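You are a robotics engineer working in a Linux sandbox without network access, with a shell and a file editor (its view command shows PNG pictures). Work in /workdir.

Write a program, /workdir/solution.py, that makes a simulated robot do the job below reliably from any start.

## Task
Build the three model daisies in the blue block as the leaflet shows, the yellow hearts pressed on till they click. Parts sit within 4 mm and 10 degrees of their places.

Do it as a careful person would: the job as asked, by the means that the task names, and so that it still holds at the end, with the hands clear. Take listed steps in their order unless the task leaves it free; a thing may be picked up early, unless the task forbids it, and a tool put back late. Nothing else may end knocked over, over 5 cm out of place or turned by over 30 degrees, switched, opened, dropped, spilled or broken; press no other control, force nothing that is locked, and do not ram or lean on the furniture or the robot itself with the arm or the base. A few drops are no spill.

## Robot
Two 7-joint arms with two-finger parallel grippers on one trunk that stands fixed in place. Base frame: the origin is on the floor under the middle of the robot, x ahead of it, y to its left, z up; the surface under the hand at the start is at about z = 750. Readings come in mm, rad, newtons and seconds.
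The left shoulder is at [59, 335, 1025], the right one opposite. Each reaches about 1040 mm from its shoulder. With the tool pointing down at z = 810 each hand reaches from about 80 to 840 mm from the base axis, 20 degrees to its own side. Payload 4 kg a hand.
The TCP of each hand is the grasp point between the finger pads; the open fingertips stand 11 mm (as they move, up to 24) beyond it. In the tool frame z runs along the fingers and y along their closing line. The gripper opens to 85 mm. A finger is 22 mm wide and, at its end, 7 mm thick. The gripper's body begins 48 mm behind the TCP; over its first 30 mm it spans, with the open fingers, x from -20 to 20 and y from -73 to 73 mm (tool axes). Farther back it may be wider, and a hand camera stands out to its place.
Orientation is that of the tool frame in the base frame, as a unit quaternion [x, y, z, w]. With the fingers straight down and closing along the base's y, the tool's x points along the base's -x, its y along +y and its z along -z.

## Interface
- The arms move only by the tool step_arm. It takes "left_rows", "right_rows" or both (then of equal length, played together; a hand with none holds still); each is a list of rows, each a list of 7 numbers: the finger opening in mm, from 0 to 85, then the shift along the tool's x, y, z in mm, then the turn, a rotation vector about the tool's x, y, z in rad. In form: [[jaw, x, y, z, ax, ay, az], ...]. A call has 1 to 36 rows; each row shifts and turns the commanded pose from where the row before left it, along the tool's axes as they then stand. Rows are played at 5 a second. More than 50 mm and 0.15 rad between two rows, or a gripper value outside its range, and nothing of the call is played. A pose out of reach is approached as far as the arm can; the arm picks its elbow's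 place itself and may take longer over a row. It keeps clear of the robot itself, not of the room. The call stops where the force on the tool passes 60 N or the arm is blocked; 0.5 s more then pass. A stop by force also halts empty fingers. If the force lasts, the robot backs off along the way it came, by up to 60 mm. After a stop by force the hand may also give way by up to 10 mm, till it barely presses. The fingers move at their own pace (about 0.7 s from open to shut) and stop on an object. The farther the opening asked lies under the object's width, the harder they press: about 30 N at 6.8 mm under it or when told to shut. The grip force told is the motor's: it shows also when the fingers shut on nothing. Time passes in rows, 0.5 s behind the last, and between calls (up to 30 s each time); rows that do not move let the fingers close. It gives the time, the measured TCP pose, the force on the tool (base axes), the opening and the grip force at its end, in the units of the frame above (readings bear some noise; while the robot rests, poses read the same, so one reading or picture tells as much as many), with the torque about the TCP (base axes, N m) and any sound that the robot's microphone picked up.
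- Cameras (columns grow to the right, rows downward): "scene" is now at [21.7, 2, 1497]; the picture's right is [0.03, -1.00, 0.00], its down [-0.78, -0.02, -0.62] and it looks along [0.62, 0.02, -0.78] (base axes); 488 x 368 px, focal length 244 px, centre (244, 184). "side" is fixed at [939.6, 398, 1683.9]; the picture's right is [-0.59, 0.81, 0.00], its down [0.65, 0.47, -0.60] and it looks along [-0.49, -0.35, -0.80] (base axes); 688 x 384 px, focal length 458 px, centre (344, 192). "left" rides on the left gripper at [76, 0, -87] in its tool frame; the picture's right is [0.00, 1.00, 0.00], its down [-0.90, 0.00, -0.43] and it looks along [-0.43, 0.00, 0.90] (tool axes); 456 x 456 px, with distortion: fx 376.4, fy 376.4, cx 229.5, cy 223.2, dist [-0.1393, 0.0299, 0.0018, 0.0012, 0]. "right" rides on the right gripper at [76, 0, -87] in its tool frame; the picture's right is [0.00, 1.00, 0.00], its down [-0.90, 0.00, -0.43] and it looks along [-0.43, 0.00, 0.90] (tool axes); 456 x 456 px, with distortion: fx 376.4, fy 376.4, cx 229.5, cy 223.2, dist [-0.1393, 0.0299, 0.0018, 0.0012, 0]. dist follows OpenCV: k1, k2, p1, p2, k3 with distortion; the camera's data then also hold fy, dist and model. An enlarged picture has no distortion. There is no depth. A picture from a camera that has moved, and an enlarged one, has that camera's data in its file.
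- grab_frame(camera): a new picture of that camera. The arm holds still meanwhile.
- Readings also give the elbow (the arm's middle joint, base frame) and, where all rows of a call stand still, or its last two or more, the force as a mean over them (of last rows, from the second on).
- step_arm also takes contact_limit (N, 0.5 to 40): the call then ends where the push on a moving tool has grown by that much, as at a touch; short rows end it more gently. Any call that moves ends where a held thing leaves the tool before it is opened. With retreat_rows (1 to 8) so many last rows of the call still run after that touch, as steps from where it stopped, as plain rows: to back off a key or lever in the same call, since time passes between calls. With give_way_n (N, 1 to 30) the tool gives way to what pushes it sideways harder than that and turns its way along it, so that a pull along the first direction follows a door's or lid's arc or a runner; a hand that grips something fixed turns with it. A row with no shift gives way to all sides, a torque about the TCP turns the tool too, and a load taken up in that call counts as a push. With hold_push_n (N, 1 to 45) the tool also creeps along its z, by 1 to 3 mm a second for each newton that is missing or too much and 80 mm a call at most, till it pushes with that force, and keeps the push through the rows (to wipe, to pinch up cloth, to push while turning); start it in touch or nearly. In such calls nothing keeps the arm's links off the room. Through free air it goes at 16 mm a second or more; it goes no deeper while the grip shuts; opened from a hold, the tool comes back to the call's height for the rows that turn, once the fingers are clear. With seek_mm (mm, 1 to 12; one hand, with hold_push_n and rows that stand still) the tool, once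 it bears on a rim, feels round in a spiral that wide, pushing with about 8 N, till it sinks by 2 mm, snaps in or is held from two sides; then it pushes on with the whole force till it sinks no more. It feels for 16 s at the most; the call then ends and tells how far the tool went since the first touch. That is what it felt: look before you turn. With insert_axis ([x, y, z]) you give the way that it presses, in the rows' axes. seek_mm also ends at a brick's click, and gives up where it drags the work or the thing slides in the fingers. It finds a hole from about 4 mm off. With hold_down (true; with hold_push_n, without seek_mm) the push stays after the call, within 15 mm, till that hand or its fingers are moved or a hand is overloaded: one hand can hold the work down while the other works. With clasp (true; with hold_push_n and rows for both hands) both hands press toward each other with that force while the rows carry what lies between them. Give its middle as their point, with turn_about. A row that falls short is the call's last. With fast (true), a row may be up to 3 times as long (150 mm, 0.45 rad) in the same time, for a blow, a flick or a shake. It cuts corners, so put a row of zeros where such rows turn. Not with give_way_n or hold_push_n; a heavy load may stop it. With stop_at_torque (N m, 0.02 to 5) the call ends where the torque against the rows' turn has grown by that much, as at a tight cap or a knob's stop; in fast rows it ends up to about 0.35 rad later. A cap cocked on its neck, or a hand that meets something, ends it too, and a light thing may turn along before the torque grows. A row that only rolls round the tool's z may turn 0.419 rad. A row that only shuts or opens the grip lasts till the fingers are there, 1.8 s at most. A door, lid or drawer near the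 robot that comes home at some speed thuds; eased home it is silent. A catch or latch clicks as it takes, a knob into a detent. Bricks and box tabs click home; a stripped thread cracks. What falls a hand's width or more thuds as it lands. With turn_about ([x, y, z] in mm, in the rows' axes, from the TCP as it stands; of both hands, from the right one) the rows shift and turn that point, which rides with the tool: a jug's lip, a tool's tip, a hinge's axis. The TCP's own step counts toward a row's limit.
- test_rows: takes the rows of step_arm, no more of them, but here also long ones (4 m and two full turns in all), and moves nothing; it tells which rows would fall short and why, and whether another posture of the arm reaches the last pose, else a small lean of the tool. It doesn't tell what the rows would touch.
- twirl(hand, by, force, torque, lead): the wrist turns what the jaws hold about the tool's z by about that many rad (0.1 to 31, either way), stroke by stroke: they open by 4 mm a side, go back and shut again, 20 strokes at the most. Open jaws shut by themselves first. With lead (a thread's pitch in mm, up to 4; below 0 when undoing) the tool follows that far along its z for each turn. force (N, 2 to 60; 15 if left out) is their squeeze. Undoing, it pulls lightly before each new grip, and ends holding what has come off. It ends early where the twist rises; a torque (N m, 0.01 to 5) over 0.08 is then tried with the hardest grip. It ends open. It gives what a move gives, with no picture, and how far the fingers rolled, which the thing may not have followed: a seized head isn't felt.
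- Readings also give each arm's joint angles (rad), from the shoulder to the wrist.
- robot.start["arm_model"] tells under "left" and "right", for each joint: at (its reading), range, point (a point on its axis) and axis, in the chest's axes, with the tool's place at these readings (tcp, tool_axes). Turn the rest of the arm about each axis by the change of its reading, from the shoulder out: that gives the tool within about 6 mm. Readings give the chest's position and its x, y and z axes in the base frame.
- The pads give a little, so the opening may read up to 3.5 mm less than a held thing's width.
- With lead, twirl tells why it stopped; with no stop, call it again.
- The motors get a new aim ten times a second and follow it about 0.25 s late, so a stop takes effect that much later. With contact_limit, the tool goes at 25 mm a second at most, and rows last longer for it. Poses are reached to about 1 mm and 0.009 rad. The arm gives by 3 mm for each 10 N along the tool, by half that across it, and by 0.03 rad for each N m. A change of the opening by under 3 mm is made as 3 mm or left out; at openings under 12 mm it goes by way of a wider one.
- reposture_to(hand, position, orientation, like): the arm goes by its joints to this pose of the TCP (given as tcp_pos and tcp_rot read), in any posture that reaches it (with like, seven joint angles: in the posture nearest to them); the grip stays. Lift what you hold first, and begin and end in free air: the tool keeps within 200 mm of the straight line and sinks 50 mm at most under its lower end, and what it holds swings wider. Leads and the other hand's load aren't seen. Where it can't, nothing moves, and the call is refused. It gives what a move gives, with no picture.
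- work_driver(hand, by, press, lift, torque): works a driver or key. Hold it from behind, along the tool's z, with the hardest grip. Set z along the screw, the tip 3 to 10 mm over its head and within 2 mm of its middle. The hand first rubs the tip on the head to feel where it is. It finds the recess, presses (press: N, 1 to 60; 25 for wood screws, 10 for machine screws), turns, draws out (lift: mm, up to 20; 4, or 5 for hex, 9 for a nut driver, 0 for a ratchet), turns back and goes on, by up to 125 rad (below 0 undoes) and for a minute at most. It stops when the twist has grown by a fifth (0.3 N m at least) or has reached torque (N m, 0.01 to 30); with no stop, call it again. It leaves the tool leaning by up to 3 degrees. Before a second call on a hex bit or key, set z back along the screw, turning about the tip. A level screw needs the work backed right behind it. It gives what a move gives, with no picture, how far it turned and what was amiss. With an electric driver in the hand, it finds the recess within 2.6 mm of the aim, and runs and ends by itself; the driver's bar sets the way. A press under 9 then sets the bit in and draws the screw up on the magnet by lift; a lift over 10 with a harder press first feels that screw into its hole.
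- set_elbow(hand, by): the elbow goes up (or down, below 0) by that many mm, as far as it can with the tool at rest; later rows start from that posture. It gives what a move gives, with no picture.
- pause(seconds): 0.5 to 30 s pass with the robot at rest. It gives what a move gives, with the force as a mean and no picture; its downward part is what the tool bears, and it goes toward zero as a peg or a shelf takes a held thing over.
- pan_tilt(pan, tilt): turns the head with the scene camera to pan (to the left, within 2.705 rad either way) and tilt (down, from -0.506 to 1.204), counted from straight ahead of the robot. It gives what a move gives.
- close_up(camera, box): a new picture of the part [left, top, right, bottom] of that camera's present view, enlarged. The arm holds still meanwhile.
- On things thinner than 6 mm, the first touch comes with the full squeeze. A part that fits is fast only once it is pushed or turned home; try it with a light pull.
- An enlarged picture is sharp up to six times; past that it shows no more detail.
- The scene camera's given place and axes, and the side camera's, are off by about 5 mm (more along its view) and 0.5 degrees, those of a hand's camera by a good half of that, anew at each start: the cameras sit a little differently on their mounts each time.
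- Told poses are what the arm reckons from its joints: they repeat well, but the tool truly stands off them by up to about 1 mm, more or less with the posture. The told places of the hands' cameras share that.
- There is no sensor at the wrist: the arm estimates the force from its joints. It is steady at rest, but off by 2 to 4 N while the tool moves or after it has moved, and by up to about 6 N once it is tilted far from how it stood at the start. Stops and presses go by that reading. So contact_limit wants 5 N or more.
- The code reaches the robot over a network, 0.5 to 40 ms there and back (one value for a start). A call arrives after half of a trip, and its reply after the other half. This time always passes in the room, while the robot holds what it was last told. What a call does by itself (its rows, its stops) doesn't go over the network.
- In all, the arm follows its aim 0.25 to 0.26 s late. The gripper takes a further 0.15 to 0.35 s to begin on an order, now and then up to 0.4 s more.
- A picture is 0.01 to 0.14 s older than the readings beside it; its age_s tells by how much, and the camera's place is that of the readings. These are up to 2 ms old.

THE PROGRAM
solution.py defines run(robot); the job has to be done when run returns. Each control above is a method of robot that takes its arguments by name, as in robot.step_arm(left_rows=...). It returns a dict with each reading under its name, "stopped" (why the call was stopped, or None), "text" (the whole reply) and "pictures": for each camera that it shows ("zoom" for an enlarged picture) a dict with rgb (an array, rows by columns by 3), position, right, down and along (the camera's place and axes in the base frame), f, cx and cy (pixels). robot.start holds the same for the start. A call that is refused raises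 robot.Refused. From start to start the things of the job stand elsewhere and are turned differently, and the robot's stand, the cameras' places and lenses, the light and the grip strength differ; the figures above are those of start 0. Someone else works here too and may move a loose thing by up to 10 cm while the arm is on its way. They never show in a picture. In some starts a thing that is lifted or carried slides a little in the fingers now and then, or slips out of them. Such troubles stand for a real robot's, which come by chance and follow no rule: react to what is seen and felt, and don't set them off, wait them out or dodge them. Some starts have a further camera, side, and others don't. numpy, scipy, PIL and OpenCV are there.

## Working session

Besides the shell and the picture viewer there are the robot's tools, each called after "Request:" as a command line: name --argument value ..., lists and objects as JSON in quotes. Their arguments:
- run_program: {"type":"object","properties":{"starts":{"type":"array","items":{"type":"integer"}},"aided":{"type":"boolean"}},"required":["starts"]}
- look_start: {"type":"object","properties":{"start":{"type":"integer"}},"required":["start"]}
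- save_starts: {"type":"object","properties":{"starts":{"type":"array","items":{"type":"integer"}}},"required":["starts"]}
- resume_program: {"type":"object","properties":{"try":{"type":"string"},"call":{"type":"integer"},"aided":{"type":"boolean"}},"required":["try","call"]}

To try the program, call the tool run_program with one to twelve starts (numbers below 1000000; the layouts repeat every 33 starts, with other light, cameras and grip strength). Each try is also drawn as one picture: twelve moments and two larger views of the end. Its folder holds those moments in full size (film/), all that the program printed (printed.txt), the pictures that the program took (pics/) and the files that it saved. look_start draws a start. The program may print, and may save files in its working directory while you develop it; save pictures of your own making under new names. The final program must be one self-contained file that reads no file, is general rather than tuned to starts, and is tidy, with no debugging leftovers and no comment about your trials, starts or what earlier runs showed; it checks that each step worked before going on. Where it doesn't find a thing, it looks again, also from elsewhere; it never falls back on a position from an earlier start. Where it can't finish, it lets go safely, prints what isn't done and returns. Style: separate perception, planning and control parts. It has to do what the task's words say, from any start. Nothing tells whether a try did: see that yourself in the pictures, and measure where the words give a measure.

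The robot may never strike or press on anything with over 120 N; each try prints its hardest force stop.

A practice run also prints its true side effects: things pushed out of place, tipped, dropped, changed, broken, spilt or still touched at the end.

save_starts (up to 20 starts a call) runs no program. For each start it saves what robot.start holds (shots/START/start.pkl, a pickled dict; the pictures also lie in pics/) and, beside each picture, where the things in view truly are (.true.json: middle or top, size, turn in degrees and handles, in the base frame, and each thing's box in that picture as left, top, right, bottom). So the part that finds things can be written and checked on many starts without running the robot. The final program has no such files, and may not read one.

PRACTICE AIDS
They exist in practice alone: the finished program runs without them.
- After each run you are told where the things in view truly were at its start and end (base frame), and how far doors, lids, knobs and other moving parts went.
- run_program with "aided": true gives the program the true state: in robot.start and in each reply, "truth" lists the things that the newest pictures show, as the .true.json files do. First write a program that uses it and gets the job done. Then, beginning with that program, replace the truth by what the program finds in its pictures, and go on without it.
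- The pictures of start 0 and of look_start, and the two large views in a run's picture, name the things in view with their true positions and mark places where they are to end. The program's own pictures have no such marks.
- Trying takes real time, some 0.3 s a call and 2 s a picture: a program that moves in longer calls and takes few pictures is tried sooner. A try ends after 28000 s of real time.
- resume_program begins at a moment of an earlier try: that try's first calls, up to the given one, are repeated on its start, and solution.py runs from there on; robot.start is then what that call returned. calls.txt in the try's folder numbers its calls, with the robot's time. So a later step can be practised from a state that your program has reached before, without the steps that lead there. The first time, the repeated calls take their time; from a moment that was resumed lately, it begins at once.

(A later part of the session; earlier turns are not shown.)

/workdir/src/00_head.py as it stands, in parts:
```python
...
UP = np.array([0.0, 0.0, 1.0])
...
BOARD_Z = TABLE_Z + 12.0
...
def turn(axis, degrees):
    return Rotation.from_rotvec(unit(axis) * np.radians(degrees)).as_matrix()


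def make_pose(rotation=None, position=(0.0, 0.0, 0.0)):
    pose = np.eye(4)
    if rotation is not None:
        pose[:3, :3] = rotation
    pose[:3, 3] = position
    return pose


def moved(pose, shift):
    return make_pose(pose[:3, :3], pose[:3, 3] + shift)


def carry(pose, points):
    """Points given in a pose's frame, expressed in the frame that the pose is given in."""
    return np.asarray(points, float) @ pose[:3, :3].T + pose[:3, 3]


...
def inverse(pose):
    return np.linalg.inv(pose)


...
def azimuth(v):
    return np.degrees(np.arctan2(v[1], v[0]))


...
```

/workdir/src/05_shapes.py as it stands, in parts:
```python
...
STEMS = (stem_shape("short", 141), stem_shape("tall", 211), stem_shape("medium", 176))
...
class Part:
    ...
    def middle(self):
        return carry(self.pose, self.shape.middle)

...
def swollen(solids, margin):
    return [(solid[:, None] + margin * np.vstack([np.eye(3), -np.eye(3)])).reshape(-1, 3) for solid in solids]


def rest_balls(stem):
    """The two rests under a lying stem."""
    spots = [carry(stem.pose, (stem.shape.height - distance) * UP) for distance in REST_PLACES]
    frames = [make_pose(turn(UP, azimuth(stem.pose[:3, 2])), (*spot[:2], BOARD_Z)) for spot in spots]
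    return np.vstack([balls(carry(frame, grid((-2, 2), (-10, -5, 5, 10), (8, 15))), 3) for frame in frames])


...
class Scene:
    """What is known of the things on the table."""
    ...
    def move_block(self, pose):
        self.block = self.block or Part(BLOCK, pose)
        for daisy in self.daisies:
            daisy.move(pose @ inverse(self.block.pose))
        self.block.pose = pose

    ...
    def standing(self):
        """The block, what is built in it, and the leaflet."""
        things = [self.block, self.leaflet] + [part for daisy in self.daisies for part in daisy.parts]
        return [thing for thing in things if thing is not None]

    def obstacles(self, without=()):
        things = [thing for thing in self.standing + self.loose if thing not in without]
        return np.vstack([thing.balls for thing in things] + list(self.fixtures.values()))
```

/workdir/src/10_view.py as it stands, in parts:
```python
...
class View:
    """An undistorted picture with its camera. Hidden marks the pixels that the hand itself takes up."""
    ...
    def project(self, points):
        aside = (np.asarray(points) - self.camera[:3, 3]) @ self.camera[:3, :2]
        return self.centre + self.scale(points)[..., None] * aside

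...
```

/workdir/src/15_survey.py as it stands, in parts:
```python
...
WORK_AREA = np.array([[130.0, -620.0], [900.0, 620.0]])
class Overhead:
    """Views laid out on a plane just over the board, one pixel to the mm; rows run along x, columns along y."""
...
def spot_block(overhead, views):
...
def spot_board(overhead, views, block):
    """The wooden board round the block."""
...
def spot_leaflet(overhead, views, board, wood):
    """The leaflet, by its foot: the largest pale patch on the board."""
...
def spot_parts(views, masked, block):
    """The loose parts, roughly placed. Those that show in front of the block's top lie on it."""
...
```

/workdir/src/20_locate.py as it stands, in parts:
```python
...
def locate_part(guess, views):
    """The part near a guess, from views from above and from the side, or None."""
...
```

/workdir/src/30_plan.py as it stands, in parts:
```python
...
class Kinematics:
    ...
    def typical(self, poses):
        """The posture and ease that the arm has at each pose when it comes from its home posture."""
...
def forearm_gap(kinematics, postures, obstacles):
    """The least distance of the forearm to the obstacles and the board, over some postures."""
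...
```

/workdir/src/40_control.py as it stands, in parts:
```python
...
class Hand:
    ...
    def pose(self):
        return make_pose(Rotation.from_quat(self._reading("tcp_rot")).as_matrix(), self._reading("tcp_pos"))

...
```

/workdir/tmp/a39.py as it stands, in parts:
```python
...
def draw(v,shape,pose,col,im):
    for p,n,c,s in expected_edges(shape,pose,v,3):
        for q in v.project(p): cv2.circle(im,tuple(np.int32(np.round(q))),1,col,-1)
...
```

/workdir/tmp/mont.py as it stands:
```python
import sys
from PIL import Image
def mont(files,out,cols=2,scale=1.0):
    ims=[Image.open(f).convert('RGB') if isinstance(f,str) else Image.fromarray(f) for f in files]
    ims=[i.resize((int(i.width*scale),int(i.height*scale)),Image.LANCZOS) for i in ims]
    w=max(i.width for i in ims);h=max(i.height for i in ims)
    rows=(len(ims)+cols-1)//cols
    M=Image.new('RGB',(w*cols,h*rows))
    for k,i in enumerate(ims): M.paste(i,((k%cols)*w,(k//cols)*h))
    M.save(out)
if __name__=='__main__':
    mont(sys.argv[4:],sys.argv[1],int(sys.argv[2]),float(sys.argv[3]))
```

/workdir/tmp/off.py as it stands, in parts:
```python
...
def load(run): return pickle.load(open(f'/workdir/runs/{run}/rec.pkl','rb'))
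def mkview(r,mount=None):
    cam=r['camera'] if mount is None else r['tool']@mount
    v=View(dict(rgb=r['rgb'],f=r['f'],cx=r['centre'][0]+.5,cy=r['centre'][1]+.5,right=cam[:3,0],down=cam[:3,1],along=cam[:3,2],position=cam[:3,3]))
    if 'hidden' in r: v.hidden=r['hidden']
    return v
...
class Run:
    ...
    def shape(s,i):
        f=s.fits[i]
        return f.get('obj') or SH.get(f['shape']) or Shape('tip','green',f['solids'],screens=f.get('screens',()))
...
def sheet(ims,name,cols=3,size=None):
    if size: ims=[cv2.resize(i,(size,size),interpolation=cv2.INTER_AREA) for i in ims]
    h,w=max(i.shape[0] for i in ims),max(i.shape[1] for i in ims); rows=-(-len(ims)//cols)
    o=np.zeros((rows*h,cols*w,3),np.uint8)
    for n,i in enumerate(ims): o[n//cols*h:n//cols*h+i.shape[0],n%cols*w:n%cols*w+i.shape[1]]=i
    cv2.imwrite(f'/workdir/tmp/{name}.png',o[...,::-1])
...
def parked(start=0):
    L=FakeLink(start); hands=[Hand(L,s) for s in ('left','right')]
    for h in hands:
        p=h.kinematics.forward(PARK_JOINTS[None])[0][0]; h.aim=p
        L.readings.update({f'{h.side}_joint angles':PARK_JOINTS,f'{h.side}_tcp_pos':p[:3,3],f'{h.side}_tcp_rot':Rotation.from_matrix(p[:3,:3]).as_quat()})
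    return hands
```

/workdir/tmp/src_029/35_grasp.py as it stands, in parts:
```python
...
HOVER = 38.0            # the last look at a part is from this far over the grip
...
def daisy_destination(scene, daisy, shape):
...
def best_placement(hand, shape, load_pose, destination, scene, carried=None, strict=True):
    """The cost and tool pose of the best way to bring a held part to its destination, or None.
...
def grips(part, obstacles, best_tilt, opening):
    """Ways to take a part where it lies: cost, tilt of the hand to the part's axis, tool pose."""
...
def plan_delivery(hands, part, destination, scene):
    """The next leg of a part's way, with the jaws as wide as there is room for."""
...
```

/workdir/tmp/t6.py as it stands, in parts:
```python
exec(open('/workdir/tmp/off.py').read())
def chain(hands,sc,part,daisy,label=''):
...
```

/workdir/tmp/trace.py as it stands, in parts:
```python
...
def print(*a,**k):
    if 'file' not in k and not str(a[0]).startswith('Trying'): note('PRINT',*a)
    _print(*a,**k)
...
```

Request:
run_program --starts '[20,21,22,23,24,25,26]'

```text
start 20: the program ran to its end; ended at 1236 s after 644 calls; force stops 0; side effects: none; picture: runs/035_start20/film.png
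truly, at the start (base frame, mm): stoneware flower block middle [495.0, 120.0, 779.0], turned -90.0 degrees; short daisy stem middle [304.0, 87.0, 778.0], turned 0.0 degrees; daisy leaf pair middle [554.0, 453.0, 769.0], turned -63.0 degrees; daisy calyx middle [416.0, 256.0, 768.0], turned -158.0 degrees; daisy petal ring middle [299.0, -43.0, 768.0], turned 134.0 degrees; tall daisy stem middle [394.0, 122.0, 778.0], turned 0.0 degrees; daisy leaf pair middle [362.0, 480.0, 757.0], turned 176.0 degrees; daisy calyx middle [551.0, 307.0, 768.0], turned -95.0 degrees; daisy petal ring middle [472.0, -238.0, 766.0], turned 111.0 degrees; medium daisy stem middle [349.0, 104.0, 778.0], turned 0.0 degrees; daisy leaf pair middle [285.0, 412.0, 769.0], turned 86.0 degrees; daisy calyx middle [521.0, 379.0, 768.0], turned 146.0 degrees; daisy petal ring middle [505.0, -65.0, 768.0], turned -90.0 degrees; daisy heart middle [382.0, -205.0, 770.0], turned 134.0 degrees; daisy heart middle [279.0, -143.0, 770.0], turned -21.0 degrees; daisy heart middle [322.0, -171.0, 770.0], turned -179.0 degrees
truly, at the end (base frame, mm): stoneware flower block middle [495.0, 120.0, 779.0], turned -90.0 degrees; short daisy stem middle [495.0, 200.0, 839.0], turned 35.0 degrees; daisy leaf pair middle [495.0, 200.0, 835.0], turned -87.0 degrees; daisy calyx middle [495.0, 120.0, 959.0], turned 171.0 degrees; daisy petal ring middle [496.0, 40.0, 935.0], turned -42.0 degrees; tall daisy stem middle [495.0, 120.0, 874.0], turned -26.0 degrees; daisy leaf pair middle [495.0, 120.0, 905.0], turned -92.0 degrees; daisy calyx middle [496.0, 40.0, 924.0], turned -42.0 degrees; daisy petal ring middle [495.0, 120.0, 970.0], turned -176.0 degrees; medium daisy stem middle [495.0, 40.0, 856.0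], turned 75.0 degrees; daisy leaf pair middle [496.0, 40.0, 870.0], turned 90.0 degrees; daisy calyx middle [495.0, 200.0, 889.0], turned 84.0 degrees; daisy petal ring middle [495.0, 200.0, 900.0], turned 96.0 degrees; daisy heart middle [495.0, 200.0, 906.0], turned -160.0 degrees; daisy heart middle [495.0, 120.0, 976.0], turned 167.0 degrees; daisy heart middle [495.0, 40.0, 941.0], turned 101.0 degrees
Trying again: the left hand can't bring the leaf pair there
Trying again: the petal ring isn't in the left hand
All three daisies are built.

start 21: the program ran to its end; ended at 1131 s after 581 calls; force stops 0; side effects: none; picture: runs/035_start21/film.png
truly, at the start (base frame, mm): stoneware flower block middle [645.0, -30.0, 779.0], turned -90.0 degrees; short daisy stem middle [454.0, -63.0, 778.0], turned 0.0 degrees; daisy leaf pair middle [589.0, 193.0, 769.0], turned -83.0 degrees; daisy calyx middle [641.0, 212.0, 768.0], turned -15.0 degrees; daisy petal ring middle [613.0, -375.0, 768.0], turned 57.0 degrees; tall daisy stem middle [544.0, -28.0, 778.0], turned 0.0 degrees; daisy leaf pair middle [523.0, 166.0, 769.0], turned -69.0 degrees; daisy calyx middle [439.0, 186.0, 768.0], turned -81.0 degrees; daisy petal ring middle [464.0, -238.0, 768.0], turned -24.0 degrees; medium daisy stem middle [499.0, -46.0, 778.0], turned 0.0 degrees; daisy leaf pair middle [460.0, 69.0, 769.0], turned -172.0 degrees; daisy calyx middle [595.0, 124.0, 768.0], turned -135.0 degrees; daisy petal ring middle [716.0, -332.0, 768.0], turned 158.0 degrees; daisy heart middle [532.0, -281.0, 770.0], turned -170.0 degrees; daisy heart middle [513.0, -332.0, 770.0], turned 126.0 degrees; daisy heart middle [555.0, -198.0, 770.0], turned 92.0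 degrees
truly, at the end (base frame, mm): stoneware flower block middle [645.0, -30.0, 779.0], turned -90.0 degrees; short daisy stem middle [645.0, 50.0, 839.0], turned -47.0 degrees; daisy leaf pair middle [645.0, 50.0, 835.0], turned -90.0 degrees; daisy calyx middle [645.0, 49.0, 889.0], turned -23.0 degrees; daisy petal ring middle [645.0, -29.0, 970.0], turned 126.0 degrees; tall daisy stem middle [645.0, -29.0, 874.0], turned 0.0 degrees; daisy leaf pair middle [644.0, -110.0, 870.0], turned -90.0 degrees; daisy calyx middle [645.0, -29.0, 959.0], turned 161.0 degrees; daisy petal ring middle [645.0, 50.0, 900.0], turned 84.0 degrees; medium daisy stem middle [645.0, -110.0, 856.0], turned -45.0 degrees; daisy leaf pair middle [645.0, -29.0, 905.0], turned -90.0 degrees; daisy calyx middle [645.0, -110.0, 924.0], turned -53.0 degrees; daisy petal ring middle [645.0, -110.0, 935.0], turned -126.0 degrees; daisy heart middle [645.0, -110.0, 941.0], turned -68.0 degrees; daisy heart middle [645.0, 50.0, 906.0], turned 128.0 degrees; daisy heart middle [645.0, -29.0, 976.0], turned 38.0 degrees
Trying again: the leaf pair isn't where it was
All three daisies are built.

start 22: the program ran to its end; ended at 1554 s after 668 calls; force stops 0; side effects: none; picture: runs/035_start22/film.png
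truly, at the start (base frame, mm): stoneware flower block middle [495.0, 20.0, 779.0], turned -90.0 degrees; short daisy stem middle [304.0, -14.0, 778.0], turned 0.0 degrees; daisy leaf pair middle [390.0, 387.0, 763.0], turned -46.0 degrees; daisy calyx middle [314.0, 117.0, 768.0], turned -108.0 degrees; daisy petal ring middle [347.0, -334.0, 767.0], turned 35.0 degrees; tall daisy stem middle [394.0, 22.0, 778.0], turned 0.0 degrees; daisy leaf pair middle [263.0, 184.0, 769.0], turned 97.0 degrees; daisy calyx middle [323.0, 294.0, 768.0], turned -91.0 degrees; daisy petal ring middle [385.0, -151.0, 768.0], turned -117.0 degrees; medium daisy stem middle [349.0, 4.0, 778.0], turned 0.0 degrees; daisy leaf pair middle [502.0, 304.0, 769.0], turned -152.0 degrees; daisy calyx middle [278.0, 313.0, 768.0], turned 101.0 degrees; daisy petal ring middle [573.0, -251.0, 768.0], turned 157.0 degrees; daisy heart middle [296.0, -212.0, 770.0], turned -35.0 degrees; daisy heart middle [308.0, -128.0, 770.0], turned 32.0 degrees; daisy heart middle [431.0, -300.0, 770.0], turned -55.0 degrees
truly, at the end (base frame, mm): stoneware flower block middle [495.0, 20.0, 779.0], turned -90.0 degrees; short daisy stem middle [304.0, -13.0, 778.0], turned 0.0 degrees; daisy leaf pair middle [381.0, 195.0, 769.0], turned -59.0 degrees; daisy calyx middle [314.0, 117.0, 768.0], turned -108.0 degrees; daisy petal ring middle [347.0, -334.0, 767.0], turned 35.0 degrees; tall daisy stem middle [495.0, 20.0, 874.0], turned -76.0 degrees; daisy leaf pair middle [496.0, -60.0, 870.0], turned -89.0 degrees; daisy calyx middle [495.0, 21.0, 959.0], turned 144.0 degrees; daisy petal ring middle [496.0, 20.0, 970.0], turned 113.0 degrees; medium daisy stem middle [495.0, -60.0, 856.0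], turned 61.0 degrees; daisy leaf pair middle [496.0, 20.0, 905.0], turned -91.0 degrees; daisy calyx middle [495.0, -60.0, 924.0], turned -33.0 degrees; daisy petal ring middle [496.0, -60.0, 935.0], turned 178.0 degrees; daisy heart middle [495.0, -60.0, 941.0], turned 143.0 degrees; daisy heart middle [496.0, 20.0, 976.0], turned 150.0 degrees; daisy heart middle [505.0, -159.0, 773.0], turned 172.0 degrees
Trying again: there is no way to take the short stem
Trying again: there is no way to take the short stem
Trying again: there is no way to take the short stem
Trying again: there is no way to take the short stem
Trying again: there is no way to take the short stem
Trying again: there is no way to take the short stem
Trying again: there is no way to take the short stem
Trying again: there is no way to take the short stem
Trying again: there is no way to take the short stem
Trying again: there is no way to take the short stem
Trying again: there is no way to take the short stem
Trying again: there is no way to take the short stem
Trying again: there is no way to take the short stem
Trying again: the heart isn't where it was
Trying again: the right hand stopped in row 5 (right hand): the held thing left the tool; the commanded pose is now the measured one
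Not done: the daisy with the short stem, from the short stem on.

start 23: the program ran to its end; ended at 1095 s after 566 calls; force stops 0; side effects: none; picture: runs/035_start23/film.png
truly, at the start (base frame, mm): stoneware flower block middle [495.0, 70.0, 779.0], turned -90.0 degrees; short daisy stem middle [304.0, 37.0, 778.0], turned 0.0 degrees; daisy leaf pair middle [309.0, 382.0, 769.0], turned 175.0 degrees; daisy calyx middle [275.0, 343.0, 768.0], turned -103.0 degrees; daisy petal ring middle [414.0, -291.0, 765.0], turned -64.0 degrees; tall daisy stem middle [394.0, 72.0, 778.0], turned 0.0 degrees; daisy leaf pair middle [327.0, 237.0, 769.0], turned 116.0 degrees; daisy calyx middle [547.0, 361.0, 768.0], turned 139.0 degrees; daisy petal ring middle [395.0, -140.0, 768.0], turned 174.0 degrees; medium daisy stem middle [349.0, 54.0, 778.0], turned 0.0 degrees; daisy leaf pair middle [383.0, 319.0, 769.0], turned -5.0 degrees; daisy calyx middle [244.0, 425.0, 755.0], turned -164.0 degrees; daisy petal ring middle [578.0, -192.0, 768.0], turned 101.0 degrees; daisy heart middle [268.0, 4.0, 770.0], turned -106.0 degrees; daisy heart middle [278.0, -182.0, 770.0], turned 63.0 degrees; daisy heart middle [319.0, -199.0, 770.0], turned -17.0 degrees
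truly, at the end (base frame, mm): stoneware flower block middle [495.0, 70.0, 779.0], turned -90.0 degrees; short daisy stem middle [495.0, 150.0, 839.0], turned 60.0 degrees; daisy leaf pair middle [495.0, 149.0, 835.0], turned -90.0 degrees; daisy calyx middle [495.0, 70.0, 959.0], turned 117.0 degrees; daisy petal ring middle [495.0, 70.0, 970.0], turned 26.0 degrees; tall daisy stem middle [495.0, 70.0, 874.0], turned 31.0 degrees; daisy leaf pair middle [495.0, -10.0, 870.0], turned 90.0 degrees; daisy calyx middle [495.0, -9.0, 924.0], turned 91.0 degrees; daisy petal ring middle [495.0, -10.0, 935.0], turned 49.0 degrees; medium daisy stem middle [495.0, -10.0, 856.0], turned 60.0 degrees; daisy leaf pair middle [495.0, 70.0, 905.0], turned 90.0 degrees; daisy calyx middle [495.0, 149.0, 889.0], turned 86.0 degrees; daisy petal ring middle [496.0, 150.0, 900.0], turned -51.0 degrees; daisy heart middle [495.0, 70.0, 976.0], turned 173.0 degrees; daisy heart middle [495.0, -10.0, 941.0], turned -101.0 degrees; daisy heart middle [495.0, 150.0, 906.0], turned 101.0 degrees
All three daisies are built.

start 24: the program ran to its end; ended at 1359 s after 662 calls; force stops 0; side effects: none; picture: runs/035_start24/film.png
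truly, at the start (base frame, mm): stoneware flower block middle [545.0, 70.0, 779.0], turned -90.0 degrees; short daisy stem middle [354.0, 37.0, 778.0], turned 0.0 degrees; daisy leaf pair middle [544.0, 362.0, 769.0], turned 101.0 degrees; daisy calyx middle [337.0, 435.0, 755.0], turned 117.0 degrees; daisy petal ring middle [313.0, -116.0, 768.0], turned -54.0 degrees; tall daisy stem middle [444.0, 72.0, 778.0], turned 0.0 degrees; daisy leaf pair middle [417.0, 240.0, 769.0], turned 180.0 degrees; daisy calyx middle [490.0, 404.0, 768.0], turned -26.0 degrees; daisy petal ring middle [451.0, -139.0, 768.0], turned 170.0 degrees; medium daisy stem middle [399.0, 54.0, 778.0], turned 0.0 degrees; daisy leaf pair middle [555.0, 229.0, 769.0], turned 24.0 degrees; daisy calyx middle [600.0, 315.0, 768.0], turned -147.0 degrees; daisy petal ring middle [545.0, -137.0, 768.0], turned 19.0 degrees; daisy heart middle [294.0, -209.0, 758.0], turned -31.0 degrees; daisy heart middle [359.0, -209.0, 770.0], turned 166.0 degrees; daisy heart middle [443.0, -271.0, 770.0], turned -74.0 degrees
truly, at the end (base frame, mm): stoneware flower block middle [545.0, 70.0, 779.0], turned -90.0 degrees; short daisy stem middle [545.0, 150.0, 839.0], turned 45.0 degrees; daisy leaf pair middle [545.0, 150.0, 835.0], turned 91.0 degrees; daisy calyx middle [545.0, 150.0, 889.0], turned 21.0 degrees; daisy petal ring middle [545.0, -10.0, 935.0], turned 105.0 degrees; tall daisy stem middle [545.0, 70.0, 874.0], turned 30.0 degrees; daisy leaf pair middle [545.0, -10.0, 870.0], turned 89.0 degrees; daisy calyx middle [545.0, -9.0, 924.0], turned -39.0 degrees; daisy petal ring middle [545.0, 150.0, 900.0], turned 45.0 degrees; medium daisy stem middle [545.0, -10.0, 856.0], turned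 21.0 degrees; daisy leaf pair middle [545.0, 70.0, 905.0], turned -90.0 degrees; daisy calyx middle [545.0, 70.0, 959.0], turned 172.0 degrees; daisy petal ring middle [545.0, 70.0, 970.0], turned 13.0 degrees; daisy heart middle [545.0, 70.0, 976.0], turned 102.0 degrees; daisy heart middle [545.0, -10.0, 941.0], turned -7.0 degrees; daisy heart middle [545.0, 150.0, 906.0], turned -35.0 degrees
Trying again: the left hand stopped in row 6 (left hand): the held thing left the tool; the commanded pose is now the measured one
All three daisies are built.

start 25: the program ran to its end; ended at 1226 s after 605 calls; force stops 0; side effects: none; picture: runs/035_start25/film.png
truly, at the start (base frame, mm): stoneware flower block middle [595.0, 70.0, 779.0], turned -90.0 degrees; short daisy stem middle [404.0, 37.0, 778.0], turned 0.0 degrees; daisy leaf pair middle [393.0, 334.0, 769.0], turned -131.0 degrees; daisy calyx middle [342.0, 237.0, 755.0], turned 71.0 degrees; daisy petal ring middle [363.0, -182.0, 768.0], turned 78.0 degrees; tall daisy stem middle [494.0, 72.0, 778.0], turned 0.0 degrees; daisy leaf pair middle [449.0, 209.0, 769.0], turned -110.0 degrees; daisy calyx middle [495.0, 434.0, 755.0], turned -176.0 degrees; daisy petal ring middle [510.0, -115.0, 768.0], turned -90.0 degrees; medium daisy stem middle [449.0, 54.0, 778.0], turned 0.0 degrees; daisy leaf pair middle [633.0, 352.0, 769.0], turned 13.0 degrees; daisy calyx middle [628.0, 247.0, 768.0], turned -134.0 degrees; daisy petal ring middle [676.0, -224.0, 768.0], turned -66.0 degrees; daisy heart middle [444.0, -129.0, 770.0], turned 75.0 degrees; daisy heart middle [516.0, -209.0, 770.0], turned -3.0 degrees; daisy heart middle [469.0, -262.0, 770.0], turned -84.0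 degrees
truly, at the end (base frame, mm): stoneware flower block middle [595.0, 70.0, 779.0], turned -90.0 degrees; short daisy stem middle [595.0, 150.0, 839.0], turned -45.0 degrees; daisy leaf pair middle [595.0, 70.0, 905.0], turned 87.0 degrees; daisy calyx middle [594.0, 150.0, 889.0], turned -127.0 degrees; daisy petal ring middle [594.0, 150.0, 900.0], turned -55.0 degrees; tall daisy stem middle [595.0, 70.0, 874.0], turned 3.0 degrees; daisy leaf pair middle [594.0, 150.0, 835.0], turned -90.0 degrees; daisy calyx middle [595.0, -9.0, 924.0], turned 87.0 degrees; daisy petal ring middle [595.0, -10.0, 935.0], turned -95.0 degrees; medium daisy stem middle [595.0, -10.0, 856.0], turned 61.0 degrees; daisy leaf pair middle [595.0, -10.0, 870.0], turned 93.0 degrees; daisy calyx middle [595.0, 71.0, 959.0], turned -47.0 degrees; daisy petal ring middle [595.0, 71.0, 970.0], turned -37.0 degrees; daisy heart middle [595.0, 70.0, 976.0], turned 127.0 degrees; daisy heart middle [595.0, 150.0, 906.0], turned 40.0 degrees; daisy heart middle [595.0, -10.0, 941.0], turned -107.0 degrees
All three daisies are built.

start 26: the program ran to its end; ended at 1272 s after 632 calls; force stops 0; side effects: none; picture: runs/035_start26/film.png
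truly, at the start (base frame, mm): stoneware flower block middle [655.0, -82.0, 779.0], turned -86.0 degrees; short daisy stem middle [454.0, -113.0, 778.0], turned 0.0 degrees; daisy leaf pair middle [419.0, 267.0, 769.0], turned 92.0 degrees; daisy calyx middle [579.0, 49.0, 768.0], turned -106.0 degrees; daisy petal ring middle [445.0, -420.0, 768.0], turned -36.0 degrees; tall daisy stem middle [544.0, -78.0, 778.0], turned 0.0 degrees; daisy leaf pair middle [623.0, 276.0, 768.0], turned -116.0 degrees; daisy calyx middle [413.0, 79.0, 768.0], turned -68.0 degrees; daisy petal ring middle [560.0, -265.0, 768.0], turned -90.0 degrees; medium daisy stem middle [499.0, -96.0, 778.0], turned 0.0 degrees; daisy leaf pair middle [500.0, 301.0, 762.0], turned -75.0 degrees; daisy calyx middle [443.0, 347.0, 755.0], turned -151.0 degrees; daisy petal ring middle [699.0, -342.0, 768.0], turned -76.0 degrees; daisy heart middle [567.0, -478.0, 760.0], turned 173.0 degrees; daisy heart middle [610.0, -443.0, 758.0], turned 81.0 degrees; daisy heart middle [616.0, -377.0, 770.0], turned 90.0 degrees
truly, at the end (base frame, mm): stoneware flower block middle [655.0, -82.0, 779.0], turned -86.0 degrees; short daisy stem middle [649.0, -2.0, 839.0], turned 4.0 degrees; daisy leaf pair middle [661.0, -162.0, 870.0], turned 94.0 degrees; daisy calyx middle [661.0, -162.0, 924.0], turned -63.0 degrees; daisy petal ring middle [655.0, -81.0, 970.0], turned 28.0 degrees; tall daisy stem middle [655.0, -81.0, 874.0], turned 5.0 degrees; daisy leaf pair middle [656.0, -81.0, 905.0], turned 94.0 degrees; daisy calyx middle [656.0, -82.0, 959.0], turned 163.0 degrees; daisy petal ring middle [661.0, -161.0, 935.0], turned -65.0 degrees; medium daisy stem middle [661.0, -162.0, 856.0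], turned 65.0 degrees; daisy leaf pair middle [649.0, -2.0, 835.0], turned 94.0 degrees; daisy calyx middle [649.0, -2.0, 889.0], turned 119.0 degrees; daisy petal ring middle [649.0, -2.0, 900.0], turned -19.0 degrees; daisy heart middle [655.0, -81.0, 976.0], turned 178.0 degrees; daisy heart middle [661.0, -162.0, 941.0], turned -115.0 degrees; daisy heart middle [649.0, -2.0, 906.0], turned 130.0 degrees
All three daisies are built.
```

```bash
cd /workdir
sed -n 40,80p tmp/off.py | cut -c1-260; cat tmp/t7.py | cut -c1-240 | head -30; cat tmp/truth.py | cut -c1-240; ls shots | tr '\n' ' '
```

```text
        s.dir=f'/workdir/runs/{name}'; s.rec=load(name); s.fits=pickle.load(open(s.dir+'/fits.pkl','rb')); s.log=pickle.load(open(s.dir+'/log.pkl','rb'))
    def view(s,i):
        r=dict(s.rec[i]); r['rgb']=cv2.imdecode(r['rgb'],-1); r['hidden']=cv2.imdecode(r['hidden'],-1); return mkview(r)
    def shape(s,i):
        f=s.fits[i]
        return f.get('obj') or SH.get(f['shape']) or Shape('tip','green',f['solids'],screens=f.get('screens',()))
    def views(s,i): return [s.view(j) for j in s.fits[i]['views']]
    def pics(s,i,gain=1.3,k=1,both=True):
        f=s.fits[i]; out=[]
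        for v in s.views(i):
            im=draw(v,s.shape(i),f['before'],gain,k=k,col=(0,128,255))
            if f['after'] is not None: im=draw(v,s.shape(i),f['after'],img=im if both else None,gain=gain,k=k)
            cv2.putText(im,f"{i} {f['name']} {f['shares'][-1]:.2f}",(4,14),0,.5,(255,255,0),1); out.append(im)
        return out
def sheet(ims,name,cols=3,size=None):
    if size: ims=[cv2.resize(i,(size,size),interpolation=cv2.INTER_AREA) for i in ims]
    h,w=max(i.shape[0] for i in ims),max(i.shape[1] for i in ims); rows=-(-len(ims)//cols)
    o=np.zeros((rows*h,cols*w,3),np.uint8)
    for n,i in enumerate(ims): o[n//cols*h:n//cols*h+i.shape[0],n%cols*w:n%cols*w+i.shape[1]]=i
    cv2.imwrite(f'/workdir/tmp/{name}.png',o[...,::-1])
class FakeLink:
    def __init__(s,start=0): s.readings=dict(pickle.load(open(f'/workdir/shots/{start}/start.pkl','rb')))
def run_scene(R,clock):
    """Scene from a run's head views and located parts, as at a clock."""
    sc=Scene(); views=[R.view(i) for i,r in enumerate(R.rec) if r.get('head') and r['clock']<40]
    ov=Overhead(views,WORK_AREA); seen=spot_block(ov,views)
    blk=[f for f in R.fits if f['name']=='locate_block'][0]['after']; sc.move_block(blk)
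    for v in views: v.camera=moved(v.camera,sc.block.middle-seen.middle)
    ov=Overhead(views,WORK_AREA); sc.board,wood=spot_board(ov,views,sc.block); sc.leaflet=spot_leaflet(ov,views,sc.board,wood)
    T=max((r for r in R.rec if r.get('head') and r['clock']<=clock+15),key=lambda r:(round(r['clock']/20),len(r['truth'])))['truth']
    for t in sorted(T,key=lambda t:'stem' not in t['name']):
        p=truth_part(t)
        if p is None or p.shape is BLOCK: continue
        if p.middle[2]<800:
            sc.loose.append(p)
            if p.shape in STEMS: sc.fixtures[p.shape.name]=rest_balls(p)
    return sc
def build_to(sc,n,stems=True):
    """Give each daisy its first n parts (list or int)."""
    for d,k in zip(sc.daisies,[n]*3 if isinstance(n,int) else n):
        d.parts=[Part(d.stem,sc.hole(d))][:k]
exec(open('/workdir/tmp/t6.py').read().replace("__name__=='__main__'","False"))
from multiprocessing import Pool
s=1; R=Run(f'027_start{s}'); base=run_scene(R,30); hands=parked(s)
def one(k):
    rng=np.random.default_rng(k); sc=copy.copy(base); sc.daisies=[Daisy(a,b) for a,b in zip(STEMS,HOLES)]; sc.fixtures=dict(base.fixtures)
    shape=[UPTURNED_RING,UPTURNED_RING,LEAF,STEMS[k%3]][k%4]; build_to(sc,{0:3,1:3,2:1,3:0}[k%4])
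    if shape in STEMS: sc.loose=[p for p in sc.loose if p.shape is not shape]
    while True:
        R0=turn(UP,rng.uniform(0,360))@turn((0,1,0),[180,160,180,90][k%4])
        part=Part(shape,on_board(shape,R0,np.array([rng.uniform(380,640),rng.uniform(-300,300),BOARD_Z]))); m=part.middle
        ob=sc.obstacles(); b=part.balls
        if np.linalg.norm(ob[:,None,:2]-b[None,::3,:2],axis=2).min()>15: break
    sc.loose=sc.loose+[part]
    return chain(hands,sc,part,sc.daisies[k%3],f'{k} {shape.name} t{part.tilt:.0f} {m[:2].round()}')
with Pool(2) as p:
    for r in p.imap(one,range(int(sys.argv[1]),int(sys.argv[2]))): print(r,flush=True)
# dev helpers: truth -> poses
def truth_part(t):
    name=t['name']
    shape=BLOCK if 'block' in name else next((s for s in STEMS if s.name.split()[0] in name and 'stem' in name),None) or next((s for s in FITTINGS if s.name in name),None)
    if shape is None: return None
    R=turn(UP,t['yaw'])
    if shape is BLOCK and R[1,0]<0: R=turn(UP,t['yaw']+180)
    if shape in STEMS and t['tilt']>45: R=turn(UP,t['yaw']-90)@turn([0,1,0],90)
    elif shape not in STEMS and t['tilt']>45: R=R@turn([0,1,0],t['tilt'])
    p=Part(shape,make_pose(R,np.array(t['centre'])-R@(UP*shape.height/2))); p.truth=t
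    return p
def leaflet_balls(foot,yaw):
    P=make_pose(turn(UP,yaw),foot)
    g=grid(span(0,280,18),span(-205,205,18))
    return balls(carry(P,np.c_[g[:,0]*0.454+4,g[:,1],g[:,0]*0.891]),14)
def truth_scene(things):
    sc=Scene()
    for t in things:
        p=truth_part(t)
        if p is None: continue
        if p.shape is BLOCK: sc.block=p
        else: sc.loose.append(p)
    stems=[p for p in sc.loose if p.shape in STEMS]
    yaw=np.mean([azimuth(p.pose[:3,2])+90 for p in stems])
    mid=next(p for p in stems if 'medium' in p.shape.name).middle
    rests=[]
    for p in stems:
        for d in (36,114):
            c=carry(p.pose,(p.shape.height-d)*UP); F=make_pose(turn(UP,yaw),[c[0],c[1],762])
            rests.append(balls(carry(F,grid((-10,-5,5,10),(-2,2),(8,15))),3))
    sc.fixtures['rests']=np.vstack(rests)
    b=sc.block.pose[:3,3]
    sc.fixtures['leaflet']=leaflet_balls(b+heading(yaw)*75,yaw)
    F=make_pose(turn(UP,yaw),[mid[0],mid[1],762])
    sc.board=carry(F,[(-110,-300,0),(-110,300,0),(250,300,0),(250,-300,0)])
    return sc
0 1 10 11 12 13 14 15 16 17 18 19 2 3 4 5 6 7 8 9 
```

View /workdir/runs/035_start22/film.png

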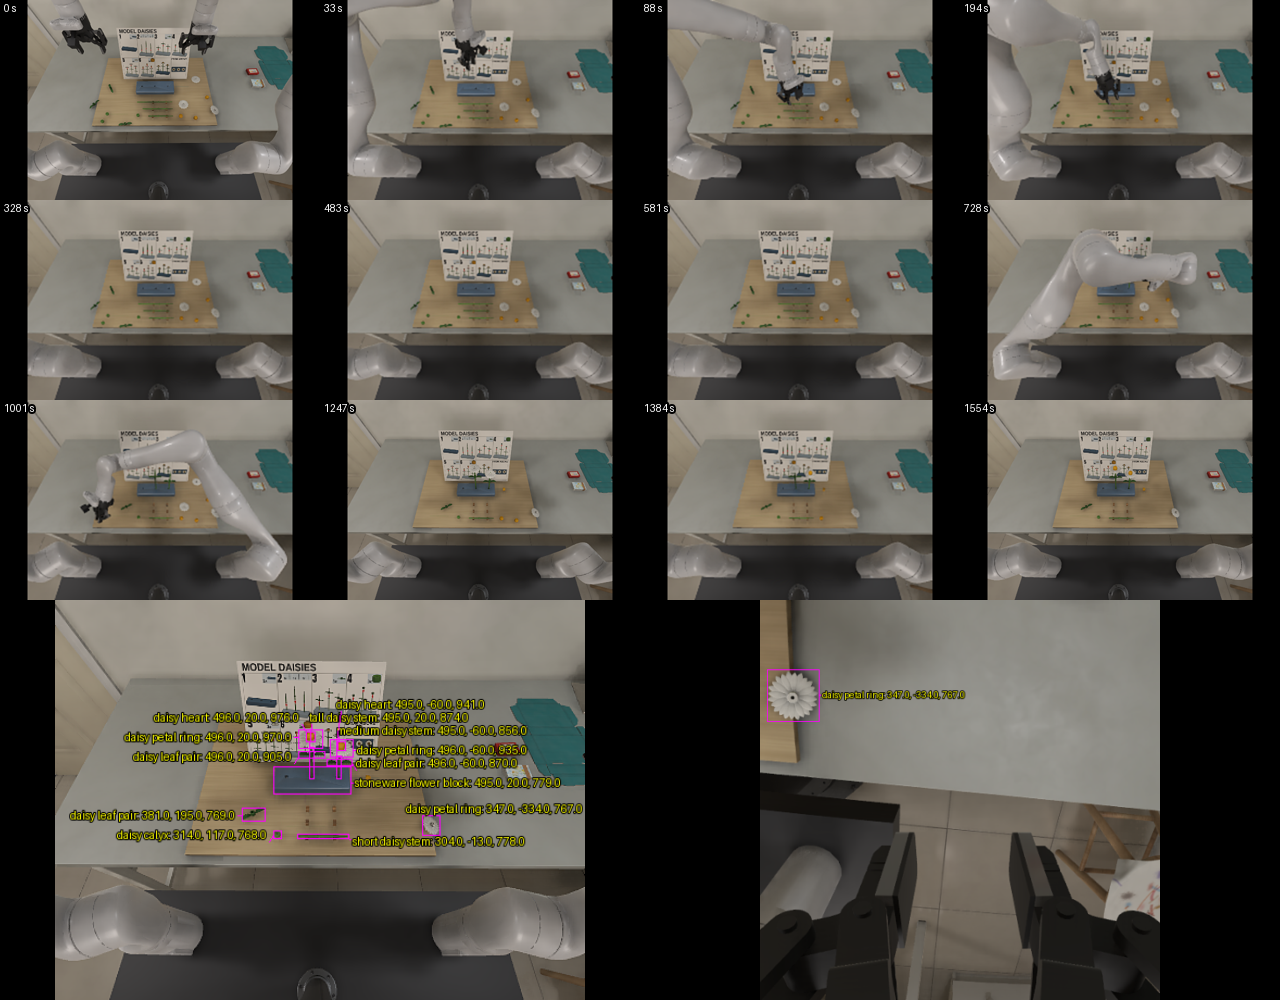

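```bash
cd /workdir; sed -n 80,100p tmp/off.py | cut -c1-260; cat tmp/t6.py | cut -c1-260 | head -16; cat > tmp/a22.py <<'EOF'
exec(open('/workdir/tmp/off.py').read())
import os
from PIL import Image
def pic(p):
    j=json.load(open(p[:-4]+'.json')); j['rgb']=np.array(Image.open(p).convert('RGB')); return j
def pics_scene(run,true_block):
    fs=sorted(glob.glob(f'/workdir/runs/{run}/pics/*.png')); i=next(k for k,f in enumerate(fs) if 'scene' in f and '000_' not in f)
    head=[]
    for f in fs[i+1:]:
        if json.load(open(f[:-4]+'.json'))['position'][2]<1400: break
        head.append(f)
    views=[View(pic(f)) for f in head]; sc=Scene()
    seen=spot_block(Overhead(views,WORK_AREA),views); sc.move_block(true_block)
    for v in views: v.camera=moved(v.camera,sc.block.middle-seen.middle)
    ov=Overhead(views,WORK_AREA); sc.board,wood=spot_board(ov,views,sc.block); sc.leaflet=spot_leaflet(ov,views,sc.board,wood)
    masked=[carry(t.pose,s) for t in sc.standing[1:] for s in t.shape.solids]
    sc.loose=spot_parts(views,swollen(masked,8.0),sc.block)
    return sc,fs[i+1+len(head):]
if __name__=='__main__':
    sc,rest=pics_scene('035_start22',make_pose(turn(UP,90),(495,20,762)))
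    print('leaflet',sc.leaflet.pose[:3,3],azimuth(sc.leaflet.pose[:3,0]))
    for p in sc.loose: print(p.shape.name,p.middle)
    g=next(p for p in sc.loose if p.shape is STEMS[0])
    part=locate_part(g,[View(pic(f)) for f in rest[2:4]]); print(part.middle,part.pose[:3,2],part.lowest)
    sc.loose[sc.loose.index(g)]=part; sc.fixtures['r']=rest_balls(part)
    hands=parked(0); dest=daisy_destination(sc,sc.daisies[0],part.shape); ob=sc.obstacles(without=[part])
    for op in (15,9,5.5):
        G=grips(part,ob,dest.best_tilt,op); print(op,len(G))
        if op==15:
          for c,t,p in G:
            row=[]
            for h in hands:
                po,e=h.kinematics.typical(np.array([p,moved(p,HOVER*UP)])); pl=best_placement(h,part.shape,inverse(p)@part.pose,dest,sc,part)
                row.append(f'{h.side} ease {e} gap {forearm_gap(h.kinematics,po[:1],ob):.0f} q{po[0]} place {pl and round(pl[0],1)}')
            print(f'{c:.1f} t{t} z{p[:3,2]}',*row,sep='\n     ')
    print(plan_delivery(hands,part,dest,sc))
EOF
python3 tmp/a22.py 2>&1 | cut -c1-170 | head -90
```

```text
        d.parts=[Part(d.stem,sc.hole(d))][:k]
        for s in FITTINGS[:max(0,k-1)]: d.parts.append(Part(s,d.seat(s)))
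        if k: sc.loose=[p for p in sc.loose if p.shape is not d.stem]
def parked(start=0):
    L=FakeLink(start); hands=[Hand(L,s) for s in ('left','right')]
    for h in hands:
        p=h.kinematics.forward(PARK_JOINTS[None])[0][0]; h.aim=p
        L.readings.update({f'{h.side}_joint angles':PARK_JOINTS,f'{h.side}_tcp_pos':p[:3,3],f'{h.side}_tcp_rot':Rotation.from_matrix(p[:3,:3]).as_quat()})
    return hands
exec(open('/workdir/tmp/off.py').read())
def chain(hands,sc,part,daisy,label=''):
    t0=time.time(); out=[]
    sc=copy.copy(sc); sc.loose=list(sc.loose); sc.fixtures=dict(sc.fixtures)
    for leg in range(3):
        dest=daisy_destination(sc,daisy,part.shape)
        tr,goal=plan_delivery(hands,part,dest,sc)
        if tr is None: out.append('NONE'); break
        u=tr.load_pose[:3,2]; grip=part.pose@inverse(tr.load_pose)
        gap=Body.of_hand(part.shape.width+tr.opening).gap(grip,sc.obstacles(without=[part]))
        tip=Body.of_hand(part.shape.width).lowest(grip)-part.lowest
        out.append(f'{tr.hand.side[0]} op{tr.opening} c{tr.cost:.1f} tilt{np.degrees(np.arctan2(u[0],-u[2])):.0f} gap{gap:.1f} tip{tip:.1f}'+(f' wings{angle_between(tr.load_pose[:3,0],[1,0,0]):.0f}' if part.shape is LEAF else ''))
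        if goal is dest: break
        sc.loose.remove(part)
        pl=best_placement(tr.hand,part.shape,tr.load_pose,goal,sc,strict=False)[1]
        part=settled(Part(part.shape,pl@tr.load_pose)); sc.loose.append(part)
leaflet [577.44  15.14 762.  ] 89.49100304198926
tall stem [395.53  33.86 778.  ]
medium stem [350.9   17.15 778.  ]
leaf pair [392.23 384.86 769.  ]
leaf pair [503.68 303.25 769.  ]
leaf pair [267.27 185.48 769.  ]
short stem [306.16   0.93 778.  ]
calyx [283.  315.  767.5]
calyx [328.  296.  767.5]
calyx [318.  119.  767.5]
heart [ 430.81 -296.62  770.  ]
heart [ 297.17 -208.76  770.  ]
heart [ 309.49 -125.07  770.  ]
petal ring [ 567. -248.  768.]
petal ring [ 382. -148.  768.]
petal ring [ 345. -329.  768.]
petal ring [462.83 111.28 802.  ]
petal ring [192. 334. 768.]
[301.76   0.33 778.01] [-0.01 -1.   -0.  ] 772.0
15 18
8.6 t42 z[ 0.01  0.74 -0.67]
     left ease [0.7  0.54] gap 131 q[ 1.09  1.2  -0.22  1.04  0.45  1.76  0.2 ] place None
     right ease [-0.03 -0.04] gap 131 q[-0.08  0.93 -0.47  2.49 -2.28  0.6   0.57] place None
9.2 t52 z[ 0.01  0.62 -0.79]
     left ease [1. 1.] gap 140 q[ 1.04  1.06 -0.25  1.22  0.43  1.54  0.18] place None
     right ease [0.04 0.07] gap 150 q[ 0.14  0.74 -0.37  2.46 -2.24  0.46  0.28] place None
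10.0 t62 z[ 0.    0.47 -0.88]
     left ease [1. 1.] gap 148 q[ 0.97  0.94 -0.28  1.4   0.42  1.32  0.18] place None
     right ease [-1.    0.22] gap 178 q[-0.17  0.96 -1.11  2.37 -1.29 -0.43 -0.8 ] place None
10.2 t76 z[ 0.    0.24 -0.97]
     left ease [1. 1.] gap 160 q[ 0.87  0.78 -0.31  1.65  0.39  1.    0.2 ] place None
     right ease [0.42 0.56] gap 168 q[ 0.79  0.53  0.06  2.23 -0.77  0.3  -1.59] place None
13.7 t90 z[ 0.  0. -1.]
     left ease [1. 1.] gap 174 q[ 0.74  0.66 -0.33  1.89  0.34  0.65  0.3 ] place None
     right ease [0.89 0.95] gap 85 q[ 1.16  0.59  0.37  2.04 -0.37  0.58 -2.12] place None
15.3 t110 z[-0.   -0.34 -0.94]
     left ease [-0.05  0.31] gap 204 q[ 0.45  0.63 -0.45  2.18  0.11  0.13  0.69] place None
     right ease [1. 1.] gap 27 q[ 1.34  0.79  0.48  1.73 -0.16  0.98 -2.42] place None
15.9 t122 z[-0.   -0.53 -0.85]
     left ease [-0.87 -0.5 ] gap 191 q[ 0.13  0.78 -0.7   2.32 -0.06 -0.15  1.05] place None
     right ease [1. 1.] gap 17 q[ 1.39  0.94  0.5   1.53 -0.11  1.23 -2.49] place None
17.1 t135 z[-0.01 -0.71 -0.71]
     left ease [-1.53 -1.26] gap 144 q[-0.17  1.09 -0.93  2.41 -0.1  -0.39  1.41] place None
     right ease [1. 1.] gap 23 q[ 1.41  1.11  0.52  1.31 -0.07  1.49 -2.53] place None
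18.6 t147 z[-0.01 -0.84 -0.55]
     left ease [-1.73 -1.63] gap 92 q[-0.38  1.43 -1.03  2.43 -0.06 -0.46  1.71] place None
     right ease [0.82 0.69] gap 36 q[ 1.41  1.26  0.55  1.13 -0.03  1.71 -2.54] place None
4.7 t-32 z[ 0.01  0.85 -0.53]
     left ease [0.24 0.13] gap 49 q[ 1.39  1.36  0.54  0.83 -0.04  1.92 -2.55] place None
     right ease [-1.48 -1.39] gap 88 q[-0.59  1.47 -1.02  2.48 -0.1  -0.37  1.88] place None
3.0 t-45 z[ 0.01  0.71 -0.71]
     left ease [1.   0.91] gap 31 q[ 1.4   1.18  0.51  1.1  -0.08  1.63 -2.55] place None
     right ease [-1.49 -1.21] gap 137 q[-0.34  1.12 -0.95  2.48 -0.12 -0.37  1.54] place None
2.8 t-55 z[ 0.01  0.58 -0.82]
     left ease [1. 1.] gap 20 q[ 1.4   1.04  0.49  1.3  -0.11  1.41 -2.53] place None
     right ease [-1.12 -0.74] gap 158 q[-0.11  0.86 -0.81  2.43 -0.11 -0.24  1.26] place None
3.3 t-65 z[ 0.    0.42 -0.91]
     left ease [1. 1.] gap 17 q[ 1.38  0.91  0.47  1.48 -0.15  1.19 -2.49] place None
     right ease [-0.54 -0.14] gap 188 q[ 0.16  0.66 -0.6   2.34 -0.01 -0.04  0.97] place None
3.9 t-78 z[ 0.    0.21 -0.98]
     left ease [1. 1.] gap 33 q[ 1.33  0.76  0.44  1.71 -0.23  0.91 -2.38] place None
     right ease [0.33 0.65] gap 203 q[ 0.5   0.57 -0.37  2.19  0.2   0.27  0.57] place None
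4.8 t-90 z[ 0.  0. -1.]
     left ease [1. 1.] gap 66 q[ 1.22  0.64  0.37  1.91 -0.36  0.66 -2.19] place None
     right ease [0.92 0.99] gap 183 q[ 0.67  0.6  -0.32  2.02  0.34  0.57  0.34] place None
6.4 t-110 z[-0.   -0.34 -0.94]
     left ease [0.21 0.6 ] gap 191 q[ 0.69  0.58 -0.12  2.19 -0.95  0.22 -1.43] place None
     right ease [1. 1.] gap 163 q[ 0.86  0.78 -0.29  1.71  0.41  1.04  0.18] place None
7.0 t-122 z[-0.   -0.53 -0.85]
     left ease [-1.62  0.  ] gap 191 q[-0.08  1.01 -1.09  2.31 -1.14 -0.42 -0.94] place None
     right ease [1. 1.] gap 155 q[ 0.95  0.92 -0.27  1.51  0.43  1.3   0.16] place None
8.6 t-135 z[-0.01 -0.71 -0.71]
     left ease [0.12 0.12] gap 144 q[ 0.12  0.87 -0.48  2.42 -2.38  0.54  0.46] place None
     right ease [1. 1.] gap 144 q[ 1.02  1.08 -0.23  1.29  0.44  1.57  0.16] place None
9 83
5.5 85
(None, Destination(poses=array([[[  0.  ,  -1.  ,   0.  , 495.  ],
        [  1.  ,   0.  ,   0.  , 100.  ],
        [  0.  ,   0.  ,   1.  , 768.5 ],
        [  0.  ,   0.  ,   0.  ,   1.  ]],

       [[ -0.26,  -0.97,   0.  , 495.  ],
        [  0.97,  -0.26,   0.  , 100.  ],
        [  0.  ,   0.  ,   1.  , 768.5 ],
        [  0.  ,   0.  ,   0.  ,   1.  ]],

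       [[ -0.5 ,  -0.87,   0.  , 495.  ],
        [  0.87,  -0.5 ,   0.  , 100.  ],
        [  0.  ,   0.  ,   1.  , 768.5 ],
        [  0.  ,   0.  ,   0.  ,   1.  ]],
```

```bash
cd /workdir; cat > tmp/a22b.py <<'EOF'
exec(open('/workdir/tmp/a22.py').read().replace("__name__=='__main__'","False"))
def heads(run):
    fs=sorted(glob.glob(run+'/pics/*.png'))
    for i,f in enumerate(fs):
        if 'scene' in f and '000_' not in f:
            h=[]
            for g in fs[i+1:]:
                if 'zoom' not in g or json.load(open(g[:-4]+'.json'))['position'][2]<1400: break
                h.append(g)
            yield h
ims=[]
for run in sorted(glob.glob('/workdir/runs/03[045]_*')):
    h=next(heads(run)); views=[View(pic(f)) for f in h]; sc=Scene()
    ov=Overhead(views,WORK_AREA); sc.move_block(spot_block(ov,views).pose)
    sc.board,wood=spot_board(ov,views,sc.block); sc.leaflet=spot_leaflet(ov,views,sc.board,wood)
    masked=[carry(t.pose,s) for t in sc.standing[1:] for s in t.shape.solids]
    L=spot_parts(views,swollen(masked,8.0),sc.block); c=collections.Counter(p.shape.name[:4] for p in L)
    on=[p for p in L if p.lowest>BOARD_Z+25]
    print(run[-11:],{k:v for k,v in c.items() if v!=(1 if k in('shor','tall','medi') else 3)},len(c),[(p.shape.name,p.middle.round()) for p in on])
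    for p in on:
        v=min(views,key=lambda v:np.abs(v.project(p.middle)-np.array(v.rgb.shape[1::-1])/2).max()); ims.append(draw(v,p.shape,p.pose,k=1))
sheet(ims[:2],'m',2)
EOF
python3 tmp/a22b.py
```

```text
030_start33 {} 7 []
030_start36 {'peta': 4} 7 []
030_start37 {'peta': 5} 7 []
030_start39 {'peta': 5} 7 []
030_start42 {} 7 []
030_start47 {'peta': 5} 7 []
030_start49 {'peta': 4} 7 []
030_start51 {'peta': 5} 7 []
034_start39 {'peta': 5} 7 []
034_start42 {} 7 []
034_start71 {'peta': 4} 7 []
034_start76 {} 7 []
034_start79 {'peta': 5} 7 []
034_start85 {'peta': 5} 7 []
035_start20 {'peta': 4} 7 []
035_start21 {} 7 []
035_start22 {'peta': 4} 7 [('petal ring', array([458., 115., 802.]))]
035_start23 {'peta': 4} 7 []
035_start24 {'peta': 5} 7 []
035_start25 {'peta': 5} 7 []
035_start26 {'peta': 5} 7 []
```

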